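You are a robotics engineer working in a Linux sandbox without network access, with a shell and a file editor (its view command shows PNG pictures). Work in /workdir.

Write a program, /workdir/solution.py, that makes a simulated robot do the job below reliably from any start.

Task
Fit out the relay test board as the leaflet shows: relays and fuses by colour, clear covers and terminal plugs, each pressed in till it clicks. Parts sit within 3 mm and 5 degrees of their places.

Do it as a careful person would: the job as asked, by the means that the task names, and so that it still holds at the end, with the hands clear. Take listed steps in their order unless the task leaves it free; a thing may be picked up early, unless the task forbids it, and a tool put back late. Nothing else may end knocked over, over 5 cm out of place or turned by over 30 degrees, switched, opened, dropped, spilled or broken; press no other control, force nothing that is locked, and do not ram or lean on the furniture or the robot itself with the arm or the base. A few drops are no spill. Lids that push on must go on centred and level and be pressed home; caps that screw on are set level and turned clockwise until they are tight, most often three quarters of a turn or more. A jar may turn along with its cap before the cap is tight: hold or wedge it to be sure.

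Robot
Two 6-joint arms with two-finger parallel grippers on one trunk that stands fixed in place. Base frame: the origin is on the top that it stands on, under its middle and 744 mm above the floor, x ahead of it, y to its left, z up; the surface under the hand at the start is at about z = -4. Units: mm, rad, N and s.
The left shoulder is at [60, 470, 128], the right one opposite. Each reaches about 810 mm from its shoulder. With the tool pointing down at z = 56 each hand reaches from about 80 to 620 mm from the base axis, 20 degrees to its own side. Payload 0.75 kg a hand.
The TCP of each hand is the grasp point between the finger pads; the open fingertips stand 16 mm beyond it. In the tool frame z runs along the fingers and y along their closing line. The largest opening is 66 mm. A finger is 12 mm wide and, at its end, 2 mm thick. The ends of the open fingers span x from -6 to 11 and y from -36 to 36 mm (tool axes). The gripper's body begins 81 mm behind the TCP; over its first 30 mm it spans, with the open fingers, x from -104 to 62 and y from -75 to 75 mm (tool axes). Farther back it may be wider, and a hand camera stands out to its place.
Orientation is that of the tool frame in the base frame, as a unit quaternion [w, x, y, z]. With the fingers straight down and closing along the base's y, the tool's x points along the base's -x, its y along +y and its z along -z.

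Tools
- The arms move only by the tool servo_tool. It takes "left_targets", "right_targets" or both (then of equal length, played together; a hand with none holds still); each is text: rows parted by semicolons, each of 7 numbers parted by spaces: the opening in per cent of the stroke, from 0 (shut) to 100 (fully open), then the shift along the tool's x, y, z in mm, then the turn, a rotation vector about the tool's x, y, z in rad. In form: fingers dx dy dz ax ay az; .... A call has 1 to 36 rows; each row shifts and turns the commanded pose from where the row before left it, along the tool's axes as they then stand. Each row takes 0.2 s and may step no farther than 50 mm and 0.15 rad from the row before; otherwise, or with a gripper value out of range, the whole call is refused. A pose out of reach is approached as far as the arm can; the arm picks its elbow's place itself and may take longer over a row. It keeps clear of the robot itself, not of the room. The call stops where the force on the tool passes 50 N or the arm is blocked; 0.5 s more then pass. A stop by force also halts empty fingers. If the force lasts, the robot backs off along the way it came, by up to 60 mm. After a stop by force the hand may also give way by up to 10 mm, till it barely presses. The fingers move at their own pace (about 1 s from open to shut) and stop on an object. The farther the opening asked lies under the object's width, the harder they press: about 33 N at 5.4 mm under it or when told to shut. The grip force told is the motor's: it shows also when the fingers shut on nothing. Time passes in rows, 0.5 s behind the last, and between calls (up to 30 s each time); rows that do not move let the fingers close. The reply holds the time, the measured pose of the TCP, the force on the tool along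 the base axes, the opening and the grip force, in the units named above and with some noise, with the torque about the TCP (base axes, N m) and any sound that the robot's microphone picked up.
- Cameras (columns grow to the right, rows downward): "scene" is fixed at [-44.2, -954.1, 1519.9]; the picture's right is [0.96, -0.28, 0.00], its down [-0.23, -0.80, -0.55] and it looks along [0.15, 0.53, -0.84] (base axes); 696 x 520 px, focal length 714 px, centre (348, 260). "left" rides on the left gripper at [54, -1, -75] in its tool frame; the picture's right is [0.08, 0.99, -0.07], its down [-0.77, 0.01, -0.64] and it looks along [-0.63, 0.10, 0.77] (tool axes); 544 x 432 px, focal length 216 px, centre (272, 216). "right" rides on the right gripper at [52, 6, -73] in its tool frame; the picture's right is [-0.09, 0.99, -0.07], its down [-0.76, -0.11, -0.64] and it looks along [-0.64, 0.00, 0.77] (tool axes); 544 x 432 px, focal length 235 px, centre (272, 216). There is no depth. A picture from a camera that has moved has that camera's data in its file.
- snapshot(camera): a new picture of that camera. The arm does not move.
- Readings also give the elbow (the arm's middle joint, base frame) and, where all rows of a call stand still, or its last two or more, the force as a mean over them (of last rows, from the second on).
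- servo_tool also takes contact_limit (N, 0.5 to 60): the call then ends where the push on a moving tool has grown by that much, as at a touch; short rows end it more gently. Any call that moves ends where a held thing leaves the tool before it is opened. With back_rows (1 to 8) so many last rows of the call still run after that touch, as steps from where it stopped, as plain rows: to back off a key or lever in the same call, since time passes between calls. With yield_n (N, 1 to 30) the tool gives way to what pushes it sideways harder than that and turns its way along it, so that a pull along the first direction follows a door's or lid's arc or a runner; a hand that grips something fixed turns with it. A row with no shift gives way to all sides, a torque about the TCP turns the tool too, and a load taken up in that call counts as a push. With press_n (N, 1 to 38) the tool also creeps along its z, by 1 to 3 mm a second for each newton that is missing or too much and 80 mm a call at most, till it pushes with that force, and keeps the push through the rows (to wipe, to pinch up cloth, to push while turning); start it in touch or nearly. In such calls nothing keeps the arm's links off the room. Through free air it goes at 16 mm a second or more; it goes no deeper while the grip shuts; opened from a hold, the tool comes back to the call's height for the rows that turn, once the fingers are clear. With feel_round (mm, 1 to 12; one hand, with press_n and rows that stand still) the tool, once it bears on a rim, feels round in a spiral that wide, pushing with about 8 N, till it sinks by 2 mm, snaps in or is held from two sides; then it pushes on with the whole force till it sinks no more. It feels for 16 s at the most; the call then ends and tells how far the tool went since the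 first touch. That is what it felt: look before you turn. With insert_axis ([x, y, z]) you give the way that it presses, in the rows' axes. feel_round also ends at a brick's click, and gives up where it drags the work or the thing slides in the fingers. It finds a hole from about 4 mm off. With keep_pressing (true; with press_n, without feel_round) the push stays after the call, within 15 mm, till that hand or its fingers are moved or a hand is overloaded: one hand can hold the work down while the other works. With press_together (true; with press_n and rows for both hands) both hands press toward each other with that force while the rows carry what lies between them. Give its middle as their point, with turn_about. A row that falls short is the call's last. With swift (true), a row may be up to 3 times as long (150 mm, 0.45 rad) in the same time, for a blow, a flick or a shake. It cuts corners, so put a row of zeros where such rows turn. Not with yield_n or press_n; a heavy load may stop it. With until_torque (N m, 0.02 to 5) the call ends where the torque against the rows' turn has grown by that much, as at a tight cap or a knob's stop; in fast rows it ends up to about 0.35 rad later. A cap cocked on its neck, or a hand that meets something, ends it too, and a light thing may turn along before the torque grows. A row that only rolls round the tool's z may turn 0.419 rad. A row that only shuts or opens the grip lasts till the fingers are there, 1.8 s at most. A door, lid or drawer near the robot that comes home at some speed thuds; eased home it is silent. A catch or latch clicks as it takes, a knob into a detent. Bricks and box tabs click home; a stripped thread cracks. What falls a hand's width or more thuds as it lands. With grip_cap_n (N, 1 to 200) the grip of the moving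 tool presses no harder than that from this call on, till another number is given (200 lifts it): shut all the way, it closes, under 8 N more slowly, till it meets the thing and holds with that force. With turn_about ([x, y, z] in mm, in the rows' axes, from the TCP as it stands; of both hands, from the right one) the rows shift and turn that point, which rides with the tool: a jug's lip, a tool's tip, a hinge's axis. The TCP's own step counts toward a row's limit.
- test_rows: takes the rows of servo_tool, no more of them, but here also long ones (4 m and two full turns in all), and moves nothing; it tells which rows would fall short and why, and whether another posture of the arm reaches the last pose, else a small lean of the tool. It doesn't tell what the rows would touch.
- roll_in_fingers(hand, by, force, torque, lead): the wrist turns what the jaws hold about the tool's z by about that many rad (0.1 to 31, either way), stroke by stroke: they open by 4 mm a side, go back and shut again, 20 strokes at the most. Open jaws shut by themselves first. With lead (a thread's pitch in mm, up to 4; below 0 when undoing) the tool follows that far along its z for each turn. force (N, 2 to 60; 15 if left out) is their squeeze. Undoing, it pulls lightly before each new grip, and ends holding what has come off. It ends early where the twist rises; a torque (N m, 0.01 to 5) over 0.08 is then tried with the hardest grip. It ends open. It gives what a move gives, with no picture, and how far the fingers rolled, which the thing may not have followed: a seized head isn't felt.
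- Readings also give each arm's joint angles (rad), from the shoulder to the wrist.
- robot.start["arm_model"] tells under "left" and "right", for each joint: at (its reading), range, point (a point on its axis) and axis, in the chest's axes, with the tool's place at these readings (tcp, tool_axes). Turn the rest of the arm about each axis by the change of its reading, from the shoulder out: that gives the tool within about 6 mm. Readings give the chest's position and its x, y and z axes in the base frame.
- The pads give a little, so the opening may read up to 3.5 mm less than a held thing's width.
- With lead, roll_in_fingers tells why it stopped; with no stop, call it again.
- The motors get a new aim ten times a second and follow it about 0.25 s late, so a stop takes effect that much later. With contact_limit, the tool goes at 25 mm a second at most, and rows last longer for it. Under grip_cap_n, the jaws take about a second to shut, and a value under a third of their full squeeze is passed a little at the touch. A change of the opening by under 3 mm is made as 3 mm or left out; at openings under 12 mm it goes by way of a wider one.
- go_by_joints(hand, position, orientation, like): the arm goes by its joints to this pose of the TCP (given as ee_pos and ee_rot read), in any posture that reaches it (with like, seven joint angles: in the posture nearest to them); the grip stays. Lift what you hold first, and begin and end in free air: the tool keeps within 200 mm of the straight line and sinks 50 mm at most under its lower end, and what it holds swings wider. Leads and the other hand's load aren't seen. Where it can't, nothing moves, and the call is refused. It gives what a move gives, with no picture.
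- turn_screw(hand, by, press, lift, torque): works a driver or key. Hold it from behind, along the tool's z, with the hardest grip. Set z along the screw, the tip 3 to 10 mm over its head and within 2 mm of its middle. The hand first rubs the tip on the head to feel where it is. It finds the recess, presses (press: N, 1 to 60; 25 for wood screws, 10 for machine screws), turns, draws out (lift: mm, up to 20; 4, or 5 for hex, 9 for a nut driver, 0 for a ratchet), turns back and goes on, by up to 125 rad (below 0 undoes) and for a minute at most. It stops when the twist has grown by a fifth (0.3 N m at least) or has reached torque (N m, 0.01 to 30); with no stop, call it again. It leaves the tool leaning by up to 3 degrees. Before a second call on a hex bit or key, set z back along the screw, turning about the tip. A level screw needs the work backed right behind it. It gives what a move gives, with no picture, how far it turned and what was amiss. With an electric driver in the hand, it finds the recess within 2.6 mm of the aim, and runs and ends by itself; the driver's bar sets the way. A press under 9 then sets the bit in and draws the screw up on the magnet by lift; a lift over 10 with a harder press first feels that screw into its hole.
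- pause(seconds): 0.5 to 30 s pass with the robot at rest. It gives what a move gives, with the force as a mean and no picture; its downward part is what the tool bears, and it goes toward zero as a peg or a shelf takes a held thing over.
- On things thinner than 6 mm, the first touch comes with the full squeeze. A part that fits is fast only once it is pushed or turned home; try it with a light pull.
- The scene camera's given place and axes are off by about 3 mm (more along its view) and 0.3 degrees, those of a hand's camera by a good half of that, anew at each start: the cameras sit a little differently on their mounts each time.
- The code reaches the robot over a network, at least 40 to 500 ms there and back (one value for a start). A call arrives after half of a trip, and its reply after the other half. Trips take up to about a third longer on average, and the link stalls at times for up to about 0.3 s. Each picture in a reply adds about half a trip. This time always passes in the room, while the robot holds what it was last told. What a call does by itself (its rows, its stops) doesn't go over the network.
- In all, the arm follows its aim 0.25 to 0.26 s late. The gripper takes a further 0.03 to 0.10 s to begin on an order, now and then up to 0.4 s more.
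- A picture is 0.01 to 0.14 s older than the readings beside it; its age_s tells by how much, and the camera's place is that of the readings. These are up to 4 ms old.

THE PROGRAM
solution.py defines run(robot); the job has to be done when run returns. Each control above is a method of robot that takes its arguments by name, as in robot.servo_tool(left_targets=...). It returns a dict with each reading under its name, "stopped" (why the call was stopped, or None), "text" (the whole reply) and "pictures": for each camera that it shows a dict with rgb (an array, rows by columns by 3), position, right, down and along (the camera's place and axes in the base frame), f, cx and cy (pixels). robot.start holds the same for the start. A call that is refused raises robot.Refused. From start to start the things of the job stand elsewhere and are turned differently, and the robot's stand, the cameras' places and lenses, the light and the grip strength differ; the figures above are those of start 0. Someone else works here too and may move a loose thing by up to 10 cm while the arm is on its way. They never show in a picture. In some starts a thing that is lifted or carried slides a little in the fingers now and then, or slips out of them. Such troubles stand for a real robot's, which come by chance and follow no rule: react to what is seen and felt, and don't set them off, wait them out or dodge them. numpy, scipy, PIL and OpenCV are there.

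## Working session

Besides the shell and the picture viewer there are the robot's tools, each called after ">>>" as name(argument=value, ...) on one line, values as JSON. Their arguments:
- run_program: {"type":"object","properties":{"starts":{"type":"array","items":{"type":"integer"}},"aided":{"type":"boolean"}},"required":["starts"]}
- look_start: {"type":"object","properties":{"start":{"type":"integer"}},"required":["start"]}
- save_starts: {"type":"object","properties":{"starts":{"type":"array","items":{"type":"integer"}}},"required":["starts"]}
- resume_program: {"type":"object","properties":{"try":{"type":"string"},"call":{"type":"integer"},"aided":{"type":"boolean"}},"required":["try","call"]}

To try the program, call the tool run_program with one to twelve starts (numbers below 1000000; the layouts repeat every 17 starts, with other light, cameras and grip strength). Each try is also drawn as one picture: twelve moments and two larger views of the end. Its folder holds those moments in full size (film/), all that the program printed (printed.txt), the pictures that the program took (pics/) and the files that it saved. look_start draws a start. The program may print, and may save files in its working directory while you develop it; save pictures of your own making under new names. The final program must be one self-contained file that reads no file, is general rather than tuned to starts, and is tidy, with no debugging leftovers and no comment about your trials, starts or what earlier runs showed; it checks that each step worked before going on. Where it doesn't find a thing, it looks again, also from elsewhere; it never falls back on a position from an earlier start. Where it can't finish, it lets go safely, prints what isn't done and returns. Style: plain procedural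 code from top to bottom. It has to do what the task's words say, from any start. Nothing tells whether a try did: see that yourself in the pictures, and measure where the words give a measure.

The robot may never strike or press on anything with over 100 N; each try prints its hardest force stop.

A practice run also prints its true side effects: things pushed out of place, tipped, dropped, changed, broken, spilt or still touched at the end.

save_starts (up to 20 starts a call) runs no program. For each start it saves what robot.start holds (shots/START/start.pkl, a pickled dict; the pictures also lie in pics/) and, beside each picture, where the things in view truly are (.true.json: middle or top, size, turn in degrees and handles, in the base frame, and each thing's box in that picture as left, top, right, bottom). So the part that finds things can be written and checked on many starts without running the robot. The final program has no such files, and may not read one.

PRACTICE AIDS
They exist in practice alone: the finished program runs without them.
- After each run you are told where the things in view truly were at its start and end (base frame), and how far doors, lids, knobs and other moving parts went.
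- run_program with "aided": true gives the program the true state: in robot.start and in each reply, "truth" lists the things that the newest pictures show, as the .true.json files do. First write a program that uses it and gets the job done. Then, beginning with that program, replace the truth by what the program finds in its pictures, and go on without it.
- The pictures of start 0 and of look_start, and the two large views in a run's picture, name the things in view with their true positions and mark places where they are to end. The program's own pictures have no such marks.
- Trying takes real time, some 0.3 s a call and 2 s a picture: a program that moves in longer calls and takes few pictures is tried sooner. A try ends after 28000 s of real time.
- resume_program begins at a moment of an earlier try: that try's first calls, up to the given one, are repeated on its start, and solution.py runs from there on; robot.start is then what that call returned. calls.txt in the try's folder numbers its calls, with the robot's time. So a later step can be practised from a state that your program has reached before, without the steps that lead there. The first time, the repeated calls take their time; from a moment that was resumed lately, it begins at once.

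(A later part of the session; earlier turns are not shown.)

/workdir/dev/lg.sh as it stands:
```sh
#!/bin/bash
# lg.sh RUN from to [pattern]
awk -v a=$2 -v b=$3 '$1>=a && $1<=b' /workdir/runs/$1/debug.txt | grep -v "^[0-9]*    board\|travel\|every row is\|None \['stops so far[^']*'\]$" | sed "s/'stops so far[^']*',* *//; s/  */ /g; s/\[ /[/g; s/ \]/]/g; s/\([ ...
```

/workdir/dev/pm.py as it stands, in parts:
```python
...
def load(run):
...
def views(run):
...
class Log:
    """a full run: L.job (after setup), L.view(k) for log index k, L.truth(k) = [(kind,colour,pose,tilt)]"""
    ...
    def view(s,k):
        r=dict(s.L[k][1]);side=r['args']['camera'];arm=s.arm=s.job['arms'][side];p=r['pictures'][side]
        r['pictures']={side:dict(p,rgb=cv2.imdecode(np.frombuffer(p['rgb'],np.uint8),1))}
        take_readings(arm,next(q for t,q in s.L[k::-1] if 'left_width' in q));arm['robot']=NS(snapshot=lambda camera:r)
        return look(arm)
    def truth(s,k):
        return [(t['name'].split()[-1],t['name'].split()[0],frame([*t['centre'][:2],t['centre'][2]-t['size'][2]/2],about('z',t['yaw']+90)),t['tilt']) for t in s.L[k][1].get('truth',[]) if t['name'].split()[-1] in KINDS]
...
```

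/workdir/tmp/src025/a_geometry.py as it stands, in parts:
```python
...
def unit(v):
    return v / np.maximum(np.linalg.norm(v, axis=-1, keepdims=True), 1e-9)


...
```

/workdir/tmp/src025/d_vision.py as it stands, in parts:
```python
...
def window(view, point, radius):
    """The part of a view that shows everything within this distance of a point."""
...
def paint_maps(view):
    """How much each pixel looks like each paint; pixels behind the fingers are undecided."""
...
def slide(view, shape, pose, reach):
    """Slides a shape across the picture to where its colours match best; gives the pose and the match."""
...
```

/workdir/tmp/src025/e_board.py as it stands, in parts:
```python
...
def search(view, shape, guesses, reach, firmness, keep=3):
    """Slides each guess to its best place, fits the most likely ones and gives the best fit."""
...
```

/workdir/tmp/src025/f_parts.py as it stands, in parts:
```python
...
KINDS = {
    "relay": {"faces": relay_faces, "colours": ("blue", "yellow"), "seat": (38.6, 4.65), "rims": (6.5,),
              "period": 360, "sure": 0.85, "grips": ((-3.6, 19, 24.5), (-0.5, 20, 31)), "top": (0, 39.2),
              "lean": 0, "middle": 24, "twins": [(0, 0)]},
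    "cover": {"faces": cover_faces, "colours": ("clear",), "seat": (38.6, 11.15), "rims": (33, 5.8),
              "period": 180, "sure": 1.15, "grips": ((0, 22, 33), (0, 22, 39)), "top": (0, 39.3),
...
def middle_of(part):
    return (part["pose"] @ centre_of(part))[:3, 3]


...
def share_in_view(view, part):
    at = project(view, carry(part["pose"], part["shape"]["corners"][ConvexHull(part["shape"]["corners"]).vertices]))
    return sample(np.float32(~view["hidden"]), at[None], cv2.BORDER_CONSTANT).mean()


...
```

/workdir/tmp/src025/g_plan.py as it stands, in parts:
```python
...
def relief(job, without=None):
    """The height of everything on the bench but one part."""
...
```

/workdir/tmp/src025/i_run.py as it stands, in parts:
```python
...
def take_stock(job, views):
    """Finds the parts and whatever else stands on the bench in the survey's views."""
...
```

```bash
cd /workdir; dev/lg.sh 025_start39 91 130 | cut -c1-170 | head -24; echo; dev/lg.sh 025_start44 82 135 | cut -c1-170 | head -44
```

```text
91 check 0.47 [0 0 -0.5 -1.2 0.5 -0.2] T:rel 313 78 34 y0 t0
91 === fill blue relay 4 []
97 second 0.81 (1.0, 0.9)
97 inspect False ('blue', 0.3, 0.8, -120.1, 0.2) T:rel 197 -316 14 y59 t0
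99 plan 0.0 ('right', (0, 0)) (0.0, 37.5) (0.0, 37.5) seat
103 near 0.23 0.66 [-1.2 -0.3 1 0.1 0.2 -2.3] [0.3 1.8 -1.3] T:rel 197 -316 14 y59 t0
104 down [0.4 0.4 0] [-0.3 2.1 4.7]
105 grip 20.8 24.56
107 held 0.43 [0.2 -0.3 -1.6 0 0 -1] T:rel 197 -315 76 y59 t0
110 SLID 0.08 0.15 [3 -1.3 7.8 -0.5 -2.3 -1.6]
110 gauge [-2.7 -2.7 3.2 0.3 -1.9 0.8] q 0.41 held [0 0 0 0 0 0] F 4.6 T:rel 306 -89 46 y-179 t0
111 press 9 [-2 -3.6 13.7] [-0.5 -0.8 -2.1] False 20.8
112 press 16 [4.3 5.5 12.1] [-0.6 -0.9 -2] False 20.8
113 press 23 [0.8 0.4 15] [-0.4 -0.6 -2] False 20.8
114 press 30 [4.9 6.9 22.5] [-0.7 -0.4 -2] False 20.8
115 press 37 [-3.3 -6.5 24.3] [-1.2 -0.4 -2.5] False 20.8
117 SLID 0.14 0.2 [-6.9 -0.3 4.6 -1 -6.4 -2.2]
117 gauge [3.5 -3.9 -6.9 0.9 -7.9 3.1] q 0.39 held [0 0 0 0 0 0] F 0.4 T:rel 306 -89 41 y-179 t0
119 gauge [3.1 -3.8 8.7 0.4 -8 3.6] q 0.37 held [0 -0.3 0 0.5 -0.2 -0.5] F -6.6 T:rel 305 -89 57 y-179 t0
121 gauge [-2.1 -0.1 7.7 0.2 0.5 -0.8] q 0.35 held [0.4 0 -0.1 0 0.3 0.3] F -1.0 T:rel 305 -84 57 y177 t8
124 gauge [0.3 2.4 1.2 0.1 -0.1 -0.5] q 0.33 held [0.4 0.1 -0.2 -0.1 0.3 0.7] F -2.2 T:rel 307 -82 50 y178 t8
126 press 9 [1.1 0.8 9.6] [-0.6 -0.9 -6.2] False 20.8
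128 gauge [-0.5 0.8 -6.3 -0.5 0.3 1] q 0.31 held [0.4 0.1 -0.2 0 0.2 -0.5] F -2.8 T:rel 307 -83 42 y178 t8
130 gauge [-1 1.6 9.3 -0.4 0.8 0.6] q 0.3 held [0.6 0.2 -0.3 -0.1 0.4 0] F -7.3 T:rel 307 -83 59 y179 t8

82 check 0.62 [-0.2 -0.4 0.1 0.4 0.7 -0.5] T:rel 352 -142 39 y6 t0
82 === fill blue relay 1 []
87 inspect False ('blue', 0.4, 1.0, 125.6, 0.3) T:rel 195 247 21 y125 t0
89 plan 2.0 ('left', (180, 0)) (1.0, 35.7) (1.0, 35.7) seat
92 near 0.62 1.21 [2.1 -0.3 -0.6 1.1 0.1 -0.2] [-2.1 0.6 1.1] T:rel 195 247 21 y125 t0
93 down [0.5 0.2 -0.4] [0.6 -0.9 5.6]
94 grip 19.2 22.73
96 held 0.51 [-0.1 -0.2 -1.1 0.3 0.1 -0.8] T:rel 195 249 83 y126 t0
99 gauge [-3.4 0.9 9.9 -0.1 2.4 -0.2] q 0.49 held [-1.3 0 1 0.2 -1.5 -0.7] F 2.3 T:rel 333 11 51 y6 t1
101 gauge [0.6 1 10.6 -0.3 0 -0.1] q 0.46 held [-1.2 0.1 0.8 0 -1.6 -0.7] F -0.9 T:rel 336 12 52 y6 t2
103 gauge [0.8 0.7 4.3 -0.1 -0.1 -0.1] q 0.47 held [-1.2 0.1 0.9 -0.1 -1.5 -0.7] F 6.6 T:rel 336 12 46 y6 t1
104 press 9 [-3 6.3 18.6] [0.6 0.1 3.5] False 19.2
105 press 16 [-3.3 8.2 20.1] [0.6 0 -0.2] False 19.2
106 press 23 [-7.2 13.1 25.2] [0.8 -0.3 0.4] False 19.2
107 press 28 [3.9 -6.8 25.5] [0.6 0.1 0.4] False 19.2
108 press 32 [-0.2 2.8 26.9] [0.8 -0.1 0.3] False 19.2
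109 press 35 [-10.3 17.8 37] [0.9 -0.1 -0.2] False 19.2
111 SLID 0.35 0.5 [-1.8 0.4 -3.4 -0.7 -2.9 -0.7]
111 gauge [0.8 0.5 4 -0.5 1.3 -0.3] q 0.5 held [0 0 0 0 0 0] F 3.8 T:rel 337 11 45 y6 t0
112 press 9 [-0.8 -0.4 18.1] [0.3 0.5 4.1] False 19.2
113 press 16 [-9.5 15.8 23] [0.6 0 4.2] False 19.2
114 press 23 [2.5 -3.1 43.3] [0.5 0.1 4] False 19.2
116 gauge [0.9 0.2 4.2 -0.6 1.3 -0.6] q 0.5 held [0 0 0 0 0 0.1] F 1.3 T:rel 337 11 45 y6 t0
123 press 9 [-7.1 11.5 18.3] [-0.6 -1.5 5.4] False 0.0
124 press 16 [3.1 -7.5 33.9] [-0.2 -2.2 6.2] False 0.0
125 press 23 [-3.3 5.2 37.2] [-0.2 0 5.5] False 0.0
126 press 30 [-3.2 3.4 43.5] [-0.2 0 5.5] False 0.0
130 check 0.53 [0.8 1 3.3 -1.2 0.8 -0.1] T:rel 337 12 45 y6 t0
130 === fill blue relay 1 ['blue relay 1']
132 plan 0.0 ('left', (0, 0)) (0.0, 35.7) (0.0, 35.7) seat
135 near 0.47 1.02 [3.5 1.9 6.3 0 0.9 -0.5] [-2.8 0.8 -6.5] T:rel 337 12 45 y6 t0
```

```bash
cd /workdir && grep stock runs/025_start42/debug.txt | tail -1 | cut -c1-400; dev/lg.sh 025_start42 446 540 | cut -c1-170 | head -44
```

```text
52 stock 14 [('relay', 1, 1.29), ('relay', 2, 1.4), ('relay', 3, 1.2), ('relay', 1, 1.16), ('cover', 4, 1.79), ('cover', 3, 1.79), ('cover', 3, 1.61), ('cover', 1, 1.61), ('fuse', 2, 0.85), ('fuse', 2, 0.95), ('fuse', 1, 0.88), ('fuse', 1, 0.76), ('plug', 2, 1.1), ('plug', 1, 1.17)]
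446 check 0.48 [-0.8 0.1 1.7 -0.1 -0.1 0.2] T:plu 222 12 27 y-7 t0
446 === fill green plug 3 []
449 inspect False ('green', 0.4, 1.0, -7.9, 2.2) T:plu 242 -298 9 y-10 t4
451 plan 81.98 ('right', (270, 22)) (77.7, 26.3) (4.21, 30.3) seat
454 near 0.49 0.93 [-0.8 -0.4 3.4 0.2 0 -1.3] [1.1 -0.9 -3.8] T:plu 242 -298 9 y-10 t4
455 down [-0.5 -0.9 -0.7] [1.2 0.3 4]
456 grip 16.9 17.34
458 held 0.52 [0.8 0 1.5 0.1 0.3 0] T:plu 242 -297 70 y-10 t2
461 gauge [-1.4 -0.3 20.2 0.1 0.4 -0.2] q 0.49 held [-1.6 -0.1 3.7 -0.1 0.4 0.5] F 3.8 T:plu 214 -46 43 y-7 t6
463 gauge [-1.4 -0.7 11.4 0 0.3 0.1] q 0.47 held [-1.5 -0.1 3.4 -0.1 0.3 0.3] F 6.0 T:plu 214 -47 34 y-7 t6
465 gauge [-0.8 2 9.7 0.7 0.2 0.3] q 0.44 held [-1.9 -0.1 3.9 0.1 0.2 0] F 12.1 T:plu 215 -45 33 y-7 t11
468 gauge [-0.5 3.6 7.5 1.4 0 -0.2] q 0.43 held [-2.4 0 5.4 0.1 0.6 0.1] F 9.4 T:plu 215 -45 32 y-7 t13
471 gauge [0 3 7.3 0.7 0.2 -0.3] q 0.46 held [-2.4 0 5.4 0.1 0.6 0.3] F 2.8 T:plu 216 -45 32 y-7 t14
471 BIAS [0 -0.1 -1.5]
473 gauge [-0.4 -1.9 13.1 -0.1 0.1 -0.1] q 0.43 held [-2.2 0 4.8 0.1 0.5 0.3] F -4.1 T:plu 215 -50 36 y-7 t15
475 gauge [0.1 1.6 9.5 0.7 0 0.3] q 0.46 held [-2.1 0 5 0.1 0.6 0] F 12.4 T:plu 215 -48 32 y-7 t17
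478 SLID 0.34 0.49 [-9.4 0 6.6 0.3 -11.7 0.2]
478 gauge [0.2 -2.5 4.3 -11.2 0 -0.3] q 0.49 held [0 0 0 0 0 0] F 4.7 T:plu 216 -46 32 y-7 t20
480 gauge [1.7 0.9 15.3 0 -0.4 -0.6] q 0.46 held [0 0 0 -0.1 -0.2 0.4] F -3.1 T:plu 217 -46 43 y-7 t8
482 gauge [-0.2 0.2 12.4 -0.1 0 -0.1] q 0.44 held [-0.1 0 0 -0.1 -0.3 0.3] F 3.9 T:plu 215 -47 40 y-7 t8
484 gauge [0.5 0.6 6.5 0.5 0.2 0.1] q 0.42 held [0 0 -0.3 0 -0.2 0.1] F 9.5 T:plu 216 -46 33 y-7 t8
485 press 9 [-0.5 -1.3 19.6] [-0.1 2.1 5] False 16.6
486 press 16 [-0.8 1.5 20.4] [-0.3 2.8 4] False 16.6
487 press 23 [-0.2 2.4 29.6] [0.1 2.9 4.1] False 16.6
489 SLID 0.32 0.44 [-5.1 0 -7 -0.2 -17.3 0]
489 gauge [0.2 -3.8 6.9 -15.6 -0.6 0] q 0.44 held [0 0 0 0 0 0] F 1.3 T:plu 216 -45 32 y-7 t16
489 BIAS [0.1 0.2 -3.3]
491 gauge [0 -5 13.9 -15.8 -0.4 0] q 0.45 held [-0.2 0 0.1 -0.1 -0.3 0] F -6.7 T:plu 215 -46 37 y-7 t16
493 gauge [-0.8 -2.9 17.1 -0.9 0 0.6] q 0.46 held [0.1 0 -0.8 0.1 -0.7 -0.4] F 2.9 T:plu 215 -47 40 y-6 t1
496 gauge [-0.8 -0.1 8.7 -0.1 0.1 0.6] q 0.51 held [0.1 0 -0.9 0.1 -0.8 -0.3] F 1.6 T:plu 215 -44 32 y-6 t0
498 gauge [-0.9 0.4 9 0.4 0 0.2] q 0.48 held [0.1 0.1 -1.1 0 -1.1 -0.5] F 15.6 T:plu 215 -44 32 y-7 t0
501 gauge [-0.2 0.7 4.4 1.3 0.3 0] q 0.46 held [0 0 -0.2 0.1 -0.3 -0.4] F 5.4 T:plu 216 -44 28 y-7 t0
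503 press 9 [-3.4 -11.8 22.6] [0.6 -1 3.5] False 16.9
504 ! None ['heard: snap']
504 press 16 [-9 -19.3 28.9] [-0.6 -0.5 3.1] True 16.9
510 check 0.38 [0 -0.3 2.2 0.8 -0.7 0] T:plu 215 -44 27 y-7 t0
513 look_for [200 0 15.4] []
516 look_for [400 0 15.4] []
519 look_for [90 0 15.4] []
523 look_for [200 200 15.4] []
526 look_for [400 200 15.4] []
529 look_for [90 200 15.4] []
533 look_for [200 -200 15.4] [(array([259., -239., 5]), 0.4, 1.0, 82.2)]
539 second None (0.9, 4.4)
```

```bash
cd /workdir && cat > tmp/t1.py <<'EOF'
exec(open('/workdir/dev/pm.py').read())
L=Log('025_start42');job=L.job
print([(p['kind'],p['pose'][:2,3].round().tolist()) for p in job['parts'] if p['kind'] in('fuse','plug')])
h=relief(job);im=cv2.applyColorMap(np.uint8(np.clip((h-job['floor']+7)*1.5,0,255)),cv2.COLORMAP_JET)
im=np.ascontiguousarray(im.transpose(1,0,2)[::-1,::-1])
v=L.view(449);a=np.clip(v['rgb'][::-1,::-1,::-1]*215,0,255).astype(np.uint8)
cv2.imwrite('tmp/a.png',np.hstack([cv2.resize(im,(749,432)),a]))
print({s:a['tints'] for s,a in job['arms'].items()})
EOF
python tmp/t1.py; grep -E " (plan|=== fill)" runs/025_start42/debug.txt | tail -8 | cut -c1-150; cat tmp/s3.py | head -30; cat tmp/s4.py
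```

```text
[('fuse', [343.0, -368.0]), ('fuse', [361.0, -258.0]), ('fuse', [333.0, -425.0]), ('fuse', [352.0, -314.0]), ('plug', [243.0, -352.0]), ('plug', [234.0, -408.0])]
{'left': {'white': array([222.65, 222.38, 225.02], dtype=float32), 'bench': array([-0.2 , -0.14], dtype=float32), 'blur': 0.77633625}, 'right': {'white': array([210.71, 204.19, 187.16], dtype=float32), 'bench': array([-0.18, -0.11], dtype=float32), 'blur': 1.1910986}}
392 === fill green plug 1 []
397 plan 0.22 ('right', (0, 0)) (0.21575529977963434, 38.06520926180936) (0.004469860953755718, 38.06520926180936) seat
419 === fill green plug 2 []
424 plan 0.0 ('right', (0, 0)) (0.0030186767850910864, 38.06520926180936) (0.0, 38.06520926180936) seat
446 === fill green plug 3 []
451 plan 81.98 ('right', (270, 22)) (77.77321228157824, 26.33676973941814) (4.21, 30.33676973941814) seat
539 === fill green plug 4 []
548 plan 0.06 ('right', (0, 0)) (0.055309314577212214, 38.06520926180936) (0.0, 38.06520926180936) seat
import re,glob,numpy as np,pickle,sys
rows=[]
for d in sorted(glob.glob('/workdir/runs/'+sys.argv[1]+'_start*')):
    L=pickle.load(open(d+'/log.pkl','rb'));e=None
    def elbow(k,side): return next(q for t,q in L[k::-1] if 'left_width' in q)[side+'_joint angles'][3]
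    for l in open(d+'/debug.txt'):
        w=l.split();k=int(w[0])
        if w[1]=='===': kind=w[4];ch=w[5];e=None;astray=False
        if w[1]=='inspect' and e is None: astray=w[2]=='True'
        if w[1]=='plan' and 'seat' in l:
            m=re.search(r"\('(\w+)', (\(.*?\))\)",l);e=dict(run=d[15:].replace('_start',':'),k=k,kind=kind,ch=ch,side=m[1],grasp=eval(m[2]),cost=float(w[2]),g=0,d=0,snap=0,el=None,el0=None,astray=astray,drop=0,lost=0);rows.append(e)
        if e is None: continue
        if w[1]=='gauge': e['g']+=1;e['el']=e['el'] or elbow(k,e['side'])
        if w[1]=='down': e['d']+=1;e['el0']=elbow(k,e['side'])
        if w[1]=='DROP': e['drop']=1
        if w[1]=='LOST': e['lost']=1
        if w[1]=='!' and 'snap' in l: e['snap']=1
pickle.dump(rows,open('/workdir/tmp/rows.pkl','wb'))
import pickle,numpy as np
R=[r for r in pickle.load(open('/workdir/tmp/rows.pkl','rb')) if not r['drop']]
for kind in ('relay','cover','fuse','plug'):
    for lo,hi in ((0,.5),(.5,.6),(.6,.7),(.7,.8),(.8,1),(1,9)):
        S=[r for r in R if r['kind']==kind and r['el'] and lo<=r['el']<hi and not r['astray'] and r['grasp'][0] in ((0,180) if kind=='fuse' else (0,90,180,270))]
        if S: print(kind,lo,hi,len(S),'gauges %.1f'%np.mean([r['g'] for r in S]),'snap',sum(r['snap'] for r in S),[ '%s@%d%s g%d'%(r['run'],r['k'],str(r['grasp']).replace(' ',''),r['g']) for r in S if r['g']>8 or not r['snap'] and kind!='cover'])
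print('fuse by pitch')
for p in (-45,-32,-22,-12,0,12,22,32,45):
    S=[r for r in R if r['kind']=='fuse' and r['el'] and r['grasp'] in((0,p),(180,p))]
    print(p,' '.join('%d%s(%.1f)'%(r['g'],'' if r['snap'] else 'X',r['el']) for r in S) if p else [r['g'] for r in S])
print('take');
for lo,hi in ((0,.5),(.5,.6),(.6,.7),(.7,.8),(.8,1),(1,9)):
    S=[r for r in R if r['el0'] and lo<=r['el0']<hi and not r['astray']]
    if S: print(lo,hi,len(S),np.mean([r['d'] for r in S]),[(r['run'],r['k']) for r in S if not r['g']])
```

View /workdir/tmp/a.png

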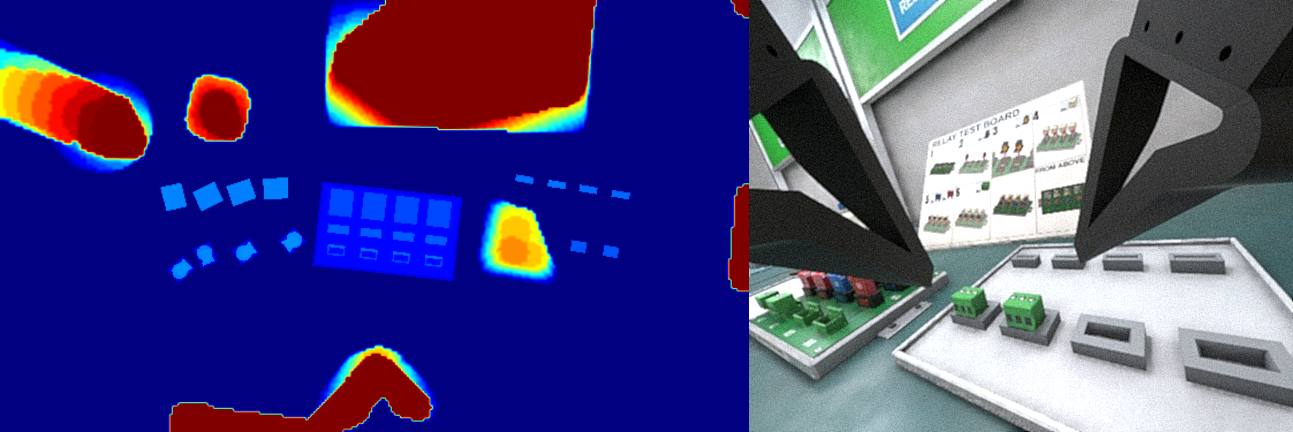

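```bash
cd /workdir && cat > tmp/b4.py <<'EOF'
# candidates of the survey with low thresholds: python tmp/b4.py RUN...
exec(open('/workdir/dev/pm.py').read())
debug=lambda *a:0
for k in KINDS: KINDS[k]['sure']-=0.17
old=note_parts
def note_parts(job,s):
    old(job,s);job['all']=list(job['parts'])
for run in sys.argv[1:]:
    L=Log(run);job=L.job;views=[];P={}
    for k in L.snaps[:12]:
        v=L.view(k);views.append((L.arm,v))
        for kind,col,pose,tl in L.truth(k): P[kind,tuple(pose[:2,3].round(-1))]=(kind,col,pose)
    job['seats']=[];t=time.time()
    take_stock(job,views);out=''
    for kind in KINDS:
        out+=' | '+kind[0]
        for p in job['all']:
            if p['kind']!=kind: continue
            ok=any(k==kind and np.linalg.norm((p['pose']-pose)[:2,3])<24 for k,c,pose in P.values());kept=any(p is q for q in job['parts'])
            if ok: out+=' %.2f%s'%(p['score'],'' if kept else '(dropped)')
            else: out+=' F%.2f%s'%(p['score'],'KEPT%s'%p['pose'][:2,3].round() if kept else '')
    print(run[9:],'%.0fs'%(time.time()-t),out,flush=True)
EOF
export OMP_NUM_THREADS=1; (timeout 570 python tmp/b4.py 025_start42 020_start19 020_start33 025_start38 025_start39 025_start40 025_start50 > tmp/b0.txt 2>&1 & timeout 570 python tmp/b4.py 025_start43 025_start44 025_start45 025_start46 025_start47 025_start48 025_start51 > tmp/b1.txt 2>&1; wait); cat tmp/b0.txt tmp/b1.txt | cut -c1-330
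```

```text
42 73s  | r 1.26 1.25 1.16 1.15 F0.74 F0.74 F0.73 F0.70 F0.70 F0.69 F0.68 | c 1.77 1.75 1.58 1.55 | f 0.95 0.87 0.85 0.77 F0.77 F0.72 | p 1.14 1.14 0.94 0.94(dropped) F0.93 F0.90KEPT[ 504. -256.] F0.86 F0.84 F0.82 F0.82
19 61s  | r 1.33 1.31 1.30 1.23 F0.84 | c 1.78 1.74 1.73 1.72 F0.99 | f 1.05 1.03 0.98 0.82 | p 1.06 1.03 0.99 0.95 F0.90 F0.87 F0.84 F0.82 F0.81
33 81s  | r 1.25 1.17 1.14 1.06 F0.73 F0.73 F0.72 F0.70 F0.70 F0.70 F0.69 | c 1.80 1.63 1.42 F1.38 1.31 F1.28 F1.26 F1.06 | f F1.12KEPT[561. 268.] F0.94KEPT[513. 270.] 0.90(dropped) 0.90 0.83(dropped) F0.78KEPT[534. 215.] 0.78(dropped) F0.61 F0.58 | p 1.15 1.10 1.08 1.07 F0.88 F0.81 F0.81 F0.80
38 72s  | r 1.34 1.28 1.15 1.12 F0.75 F0.73 F0.71 | c 1.82 1.59 1.57 1.53 0.99(dropped) | f 1.11 1.09 1.02 0.95 F0.56 | p 1.32 1.24(dropped) 1.22 1.21 F0.91 F0.91 F0.90 F0.88 F0.87KEPT[ 439. -182.] F0.87 F0.86 F0.86 F0.83 F0.81 F0.81
39 47s  | r 1.35 1.27 1.25 1.16 | c 1.76 1.72 1.65 1.61 | f 1.04 0.97 0.84 0.82 | p 1.19 1.13 1.08 1.07 F0.89 F0.88 F0.88
40 65s  | r 1.21 1.17 1.15 1.10 F0.69 | c 1.75 1.72 1.69 1.67 | f 1.25 1.14 1.10 1.07 F0.60 | p 1.27 1.26 1.15 1.13
50 63s  | r 1.17 1.14 1.00 F0.72KEPT[463. 161.] F0.72 F0.71 F0.69 | c 1.75 1.36 1.36 1.24 F1.17 | f 0.96 F0.94KEPT[562. 261.] 0.93 0.85(dropped) 0.83(dropped) F0.79 F0.79KEPT[515. 265.] F0.75 F0.70 F0.58 | p 1.13 1.05 1.04 1.03 F0.88 F0.84
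43 42s  | r 1.34 1.23 1.18 1.16 | c 1.78 1.77 1.70 1.57 | f 1.12 1.05 0.98 0.80 | p 1.15 1.14 1.07 1.06 F0.91 F0.90 F0.88 F0.87 F0.82
44 67s  | r 1.24 1.22 1.13 1.11 F0.71 F0.69 | c 1.76 1.70 1.68 1.67 F1.02 | f 1.06 1.02 1.02 1.00 F0.69 F0.56 | p 1.31 1.19 1.16 1.14
45 58s  | r 1.21 1.21 1.16 1.16 | c 1.85 1.68 1.65 1.61 | f 1.12 1.08 0.98 0.90 F0.58 F0.57 | p 1.22 1.22 1.16 1.13 F0.95 F0.95 F0.89 F0.86 F0.82 F0.80
46 67s  | r 1.24 1.18 1.17 1.09 F0.75 F0.74 F0.72 F0.70 | c 1.72 1.66 1.65 1.59 | f 1.03 0.93 0.88 F0.84 0.79 | p 1.19 1.15 1.14 1.14
47 92s  | r 1.31 1.26 1.24 0.99(dropped) F0.72 F0.72 F0.71 F0.70 F0.70 F0.69KEPT[362. 134.] F0.69 F0.68 | c 1.79 1.68 1.62 1.44 | f 1.05 F0.99 0.99 F0.95KEPT[438. 125.] 0.95(dropped) F0.92KEPT[458. 168.] 0.90(dropped) F0.83 F0.82 F0.67 F0.58 F0.57 | p 1.16(dropped) 1.16 1.13 1.09(dropped) F1.00KEPT[ 443. -182.] F0.95KEPT[ 437. -
48 43s  | r 1.32 1.32 1.31 1.25 | c 1.79 1.78 1.75 1.72 | f 1.02 0.98 0.98 0.92 | p 1.31 1.23 1.18 1.14 F0.96 F0.89 F0.87 F0.87
51 67s  | r 1.18 1.12 1.11 1.00 F0.75 F0.72 | c 1.73 1.70 1.57 1.52 | f 1.20 0.98 0.97 0.88 F0.64 | p 1.25 1.20 1.17 1.09 F0.89 F0.87 F0.87 F0.86 F0.83 F0.81
```

```bash
cd /workdir && cat dev/ga.py; cat > dev/acc.py <<'EOF'
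# acc.py PATTERN : error (est - true) of the last gauge before the first press, by kind and grasp
import re,glob,numpy as np,sys,collections
np.set_printoptions(suppress=True,precision=1,linewidth=200)
S=collections.defaultdict(list)
for d in sorted(glob.glob('/workdir/runs/'+sys.argv[1]+'_start*')):
    eps=[];final={}
    for l in open(d+'/debug.txt'):
        w=l.split()
        if w[1]=='===': e=dict(k=int(w[0]),kind=w[4],name=w[4]+w[5],g=None,pressed=False,n=0);eps.append(e)
        if not eps: continue
        T=re.search(r'T:(\w+) (-?\d+) (-?\d+) (-?\d+) y(-?\d+) t(\d+)',l);T=T and T[1]==e['kind'][:3] and np.array(T.groups()[1:],float)
        if w[1]=='plan' and 'seat' in l: e['grasp']=eval(re.search(r"\('\w+', (\(.*?\))\)",l)[1])
        if w[1]=='gauge': e['n']+=1
        if w[1]=='gauge' and not e['pressed'] and T is not None and T is not False and e['n']<=2: e['g']=(np.array(re.search(r'\[(.*?)\]',l)[1].split(),float),T)
        if w[1]=='press' or 'snap' in l: e['pressed']=True
        if w[1]=='check' and 'grasp' in e and T is not None and T is not False: final.setdefault(e['name'],[]).append(T)
    for e in eps:
        if e['g'] and 'grasp' in e and e['name'] in final:
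            F=min(final[e['name']],key=lambda t:t[2]);est,T=e['g'];a=np.radians((F[3]+90)%180-90);dd=T[:3]-F[:3]
            true=np.array([np.cos(a)*dd[0]+np.sin(a)*dd[1],-np.sin(a)*dd[0]+np.cos(a)*dd[1],dd[2]])
            err=est[:3]+np.radians([est[4],-est[3],0])*17-true
            if np.abs(err).max()<9: S[e['kind'],e['grasp']].append(err)
for key in sorted(S): E=np.array(S[key]);print(key,len(E),'mean',E.mean(0),'sd',E.std(0))
EOF
python dev/acc.py '0[12][0568]' | awk '$0 !~ /\) 1 mean/' 
```

```text
# ga.py RUN from to : estimated vs true offsets (seat frame) for each gauge
exec(open('/workdir/dev/pm.py').read());exec(open('/workdir/dev/held.py').read())
for spec in sys.argv[1:]:
    run,k0=spec.split('@');run='0'+run.replace(':','_start');L=Log(run);back,x,res=true_seats(L);j=L.job
    e=next(e for e in episodes(L) if e['held']>int(k0));s=next(s for s in j['seats'] if s['name']==e['seat']);S=j['board']@s['place'];print(spec,e['seat'],e['grasp'],'blur',[round(a['tints']['blur'],2) for a in j['arms'].values()])
    for l in L.lines:
        k=int(l.split()[0]);w=l.split()[1]
        if not e['near'][0]<=k<=e['gauge'][-1]: continue
        if w in('SLID','BIAS'): print('    ',re.sub(' +',' ',l))
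        if w!='gauge': continue
        o=np.array(l.split('[')[1].split(']')[0].split(),float)
        t=min((t for t in L.L[k][1]['truth'] if t['name'].split()[-1]==s['kind']),key=lambda t:np.linalg.norm(back(t['centre'])-S[:3,3]))
        c=carry(inverse(S),back(t['centre']))-(0,0,HALF[s['kind']]*j['size']);est=o[:3]+np.cross(o[3:]/57,(0,0,HALF[s['kind']]*j['size']))
        print('  %d foot %.1f %.1f %.1f r%.0f p%.0f y%.0f | mid est %.1f %.1f true %.1f %.1f %.1f t%d y%.0f F%s q%s'%(k,*o,*est[:2],*c,t['tilt'],wrapped(t['yaw']+90-np.degrees(x[3])-heading(S),180),l.split(' F ')[1].split()[0],l.split(' q ')[1].split()[0]))
('cover', (0, -22)) 2 mean [0.6 0.  0.2] sd [0.8 0.  0. ]
('cover', (0, -12)) 8 mean [ 0.2 -0.5 -0.4] sd [1.1 1.  0.4]
('cover', (0, 0)) 85 mean [ 0.1 -0.3 -0.1] sd [1.3 1.2 0.5]
('cover', (0, 12)) 14 mean [-0.  -0.5 -0.6] sd [1.1 1.4 0.4]
('cover', (0, 22)) 3 mean [-0.8 -0.8  0.2] sd [3.3 1.8 0.2]
('cover', (0, 32)) 3 mean [-0.9  0.2 -0.1] sd [1.  2.  0.3]
('cover', (90, 0)) 8 mean [ 0.1 -0.4 -0.3] sd [0.3 0.4 0.6]
('cover', (90, 22)) 5 mean [ 0.7 -0.  -0.5] sd [0.3 0.6 0.8]
('cover', (90, 32)) 3 mean [ 0.1  0.8 -0.2] sd [0.5 0.1 0.2]
('cover', (180, 0)) 8 mean [0.6 0.2 0. ] sd [1.  0.5 0.4]
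('cover', (180, 32)) 4 mean [ 0.4  0.2 -0. ] sd [0.4 0.6 0.6]
('cover', (270, 0)) 4 mean [ 0.2  0.8 -0.4] sd [0.4 0.2 0.4]
('cover', (270, 22)) 3 mean [ 0.3  0.6 -0.3] sd [0.6 0.3 0.2]
('cover', (270, 32)) 2 mean [-1.1  0.5 -0.7] sd [1.8 1.8 0. ]
('fuse', (0, -45)) 6 mean [ 1.6 -0.3 -0.8] sd [1.7 0.6 0.4]
('fuse', (0, -12)) 15 mean [ 0.2  0.4 -0.9] sd [0.9 0.5 1.1]
('fuse', (0, 0)) 130 mean [ 0.1  0.1 -0.4] sd [0.9 0.6 1.1]
('fuse', (0, 12)) 5 mean [-0.7  0.2  0.4] sd [1.7 0.9 1. ]
('fuse', (0, 32)) 2 mean [-0.6 -1.1  2.4] sd [0.  0.6 1.1]
('fuse', (0, 45)) 5 mean [-0.4 -0.2  0.7] sd [2.1 1.  0.2]
('plug', (0, -22)) 3 mean [ 0.4 -0.2 -0.1] sd [0.5 0.3 0.6]
('plug', (0, -12)) 2 mean [0.  0.5 0.8] sd [0.2 0.1 0.1]
('plug', (0, 0)) 122 mean [-0.2 -0.1  0.1] sd [0.5 0.4 0.7]
('plug', (0, 12)) 2 mean [-1.3 -0.2  0.2] sd [0.2 0.3 0.4]
('plug', (0, 22)) 2 mean [-0.2 -0.5  0.6] sd [0.1 0.1 0.2]
('plug', (90, -12)) 7 mean [-0.1 -0.1  0.1] sd [0.4 0.6 0.6]
('plug', (90, 12)) 4 mean [ 0.7 -0.5  1.2] sd [0.2 0.4 0.3]
('plug', (180, 22)) 7 mean [-0.4 -0.2  0.9] sd [0.5 0.4 1.1]
('plug', (270, -22)) 2 mean [ 0.1 -0.1 -0.8] sd [0.2 0.2 0.2]
('plug', (270, -12)) 2 mean [-0.2  0.4  0. ] sd [0.1 0.8 0.5]
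('relay', (0, -32)) 2 mean [ 0.6 -0.2 -0.1] sd [0.1 0.  0.2]
('relay', (0, -22)) 5 mean [-0.1  0.6  0.1] sd [0.3 0.5 0.7]
('relay', (0, -12)) 16 mean [-0.2 -0.1  0.2] sd [0.4 0.7 0.4]
('relay', (0, 0)) 116 mean [ 0.  -0.2 -0.2] sd [0.6 0.6 0.9]
('relay', (0, 12)) 8 mean [-0.  -0.1 -1.1] sd [0.3 0.7 0.9]
('relay', (0, 32)) 2 mean [ 0.6 -0.6 -1.1] sd [0.1 0.7 0.1]
('relay', (90, 12)) 3 mean [-0.1  0.4 -1.2] sd [0.2 0.2 0.4]
('relay', (90, 22)) 6 mean [ 0.3 -0.  -0.4] sd [0.2 0.4 0.4]
('relay', (90, 32)) 2 mean [ 0.1 -0.6 -0.9] sd [0.1 0.9 0.8]
('relay', (90, 45)) 2 mean [ 0.1 -1.1 -0.8] sd [0.1 0.2 0.3]
('relay', (180, -12)) 2 mean [-0.3  0.3 -0.1] sd [0.3 0.  0.1]
('relay', (180, 0)) 15 mean [-0.6 -0.2 -0.9] sd [0.7 0.7 0.7]
('relay', (180, 12)) 3 mean [-0.3 -0.5 -0.3] sd [0.4 0.3 0.4]
('relay', (180, 22)) 6 mean [ 0.9 -0.1 -1.4] sd [0.3 0.7 0.6]
('relay', (270, -22)) 3 mean [ 0.2 -0.2 -0.1] sd [0.1 0.2 0.4]
```

```bash
cd /workdir && mkdir -p tmp/cand && cat > tmp/b5.py <<'EOF'
# cache survey candidates with low thresholds: python tmp/b5.py RUN...
exec(open('/workdir/dev/pm.py').read())
import os
debug=lambda *a:0
for k in KINDS: KINDS[k]['sure']-=0.12
old=note_parts
def note_parts(job,s):
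    old(job,s);job['all']=list(job['parts'])
def borne(views,part):
    m=middle_of(part);out=[]
    for view in views:
        paint_maps(view);d=m-view['pose'][:3,3]
        if share_in_view(view,part)>0.9 and unit(d)[2]<-0.55:
            out.append(slide(window(view,m,55),part['shape'],part['pose'],9*view['f']/np.linalg.norm(d))[1])
    return out
for run in sys.argv[1:]:
    L=Log(run);job=L.job;views=[];P={}
    for k in L.snaps[:12]:
        v=L.view(k);views.append((L.arm,v))
        for kind,col,pose,tl in L.truth(k): P[kind,tuple(pose[:2,3].round(-1))]=(kind,col,pose)
    job['seats']=[];t=time.time();f='tmp/cand/%s.pkl'%run
    if not os.path.exists(f): take_stock(job,views);pickle.dump(job['all'],open(f,'wb'))
    out='';A=pickle.load(open(f,'rb'));V=[v for a,v in views]
    for kind in KINDS:
        T,F=[],[]
        for p in A:
            if p['kind']!=kind: continue
            ok=any(k==kind and np.linalg.norm((p['pose']-pose)[:2,3])<24 for k,c,pose in P.values());b=sorted(borne(V,p)+[0,0])[::-1]
            (T if ok else F).append((round(float(np.median(b[1:-1] or [0])),2),round(p['score'],2)))
        out+=' | %s %s F %s'%(kind[0],' '.join('%.2f/%.2f'%x for x in sorted(T)[:2])+' n%d'%len(T),' '.join('%.2f/%.2f'%x for x in sorted(F)[::-1][:2]))
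    print(run[9:],out,flush=True)
EOF
export OMP_NUM_THREADS=1; (timeout 570 python tmp/b5.py 025_start42 020_start19 020_start33 025_start38 025_start39 025_start40 025_start50 > tmp/b0.txt 2>&1 & timeout 570 python tmp/b5.py 025_start43 025_start44 025_start45 025_start46 025_start47 025_start48 025_start51 > tmp/b1.txt 2>&1; wait); cat tmp/b0.txt tmp/b1.txt | cut -c1-330
```

```text
42  | r 0.42/1.26 0.52/1.16 n4 F 0.46/0.74 0.32/0.73 | c 0.45/1.55 0.62/1.77 n4 F  | f 0.31/0.77 0.36/0.87 n4 F 0.34/0.72 0.32/0.77 | p 0.25/1.14 0.47/0.94 n4 F 0.50/0.90 0.50/0.88
19  | r 0.47/1.33 0.48/1.31 n4 F 0.41/0.84 | c 0.67/1.78 0.82/1.72 n4 F  | f 0.34/0.82 0.40/1.05 n4 F  | p 0.26/1.03 0.26/1.06 n4 F 0.48/0.90 0.34/0.86
33  | r 0.25/1.06 0.45/1.17 n4 F 0.40/0.74 0.36/0.73 | c 0.53/1.31 0.54/1.42 n4 F 0.39/1.38 0.38/1.26 | f 0.25/0.78 0.28/0.83 n4 F 0.38/0.78 0.36/1.12 | p 0.46/1.07 0.47/1.10 n4 F 0.22/0.88
38  | r 0.23/1.15 0.41/1.34 n4 F 0.40/0.75 0.36/0.73 | c 0.45/1.53 0.55/1.57 n4 F  | f 0.41/0.95 0.41/1.11 n4 F  | p 0.31/1.24 0.51/1.22 n4 F 0.52/0.91 0.45/0.87
39  | r 0.37/1.35 0.43/1.27 n4 F  | c 0.77/1.72 0.81/1.61 n4 F  | f 0.27/0.97 0.30/0.84 n4 F  | p 0.47/1.13 0.47/1.19 n4 F 0.51/0.89 0.51/0.88
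40  | r 0.47/1.17 0.48/1.15 n4 F  | c 0.44/1.67 0.64/1.75 n4 F  | f 0.27/1.10 0.50/1.14 n4 F  | p 0.49/1.13 0.49/1.15 n4 F 
50  | r 0.25/1.00 0.51/1.14 n3 F  | c 0.37/1.36 0.45/1.24 n4 F 0.41/1.17 | f 0.23/0.85 0.28/0.83 n4 F 0.36/0.70 0.33/0.79 | p 0.45/1.05 0.46/1.04 n4 F 0.21/0.88
43  | r 0.44/1.23 0.48/1.18 n4 F  | c 0.73/1.57 0.80/1.70 n4 F  | f 0.30/0.93 0.41/0.98 n4 F  | p 0.50/1.06 0.50/1.07 n4 F 0.52/0.91 0.51/0.90
44  | r 0.49/1.13 0.50/1.24 n4 F  | c 0.50/1.76 0.66/1.70 n4 F 0.00/1.07 | f 0.36/1.06 0.41/1.02 n4 F 0.27/0.69 | p 0.50/1.14 0.52/1.16 n4 F 
45  | r 0.52/1.21 0.53/1.16 n4 F  | c 0.72/1.61 0.74/1.68 n4 F  | f 0.28/0.90 0.29/1.12 n4 F  | p 0.50/1.22 0.53/1.16 n4 F 0.52/0.89 0.50/0.86
46  | r 0.28/1.24 0.48/1.09 n4 F 0.38/0.74 0.34/0.75 | c 0.59/1.65 0.67/1.66 n4 F  | f 0.31/0.79 0.32/0.93 n4 F 0.37/0.84 | p 0.26/1.14 0.51/1.15 n4 F 
47  | r 0.27/0.99 0.27/1.24 n4 F 0.37/0.77 | c 0.36/1.44 0.47/1.62 n4 F  | f 0.28/0.90 0.31/1.05 n4 F 0.36/0.92 0.30/0.67 | p 0.48/1.16 0.49/1.09 n4 F 0.51/0.94 0.49/0.95
48  | r 0.27/1.32 0.59/1.25 n4 F  | c 0.40/1.78 0.68/1.79 n4 F  | f 0.26/0.92 0.32/0.98 n4 F  | p 0.48/1.14 0.48/1.31 n4 F 0.55/0.89 0.53/0.96
51  | r 0.37/1.00 0.44/1.18 n4 F 0.00/0.75 | c 0.68/1.73 0.69/1.57 n4 F  | f 0.31/0.88 0.36/1.20 n4 F 0.25/0.64 | p 0.48/1.17 0.52/1.09 n4 F 0.52/0.87 0.48/0.89
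```

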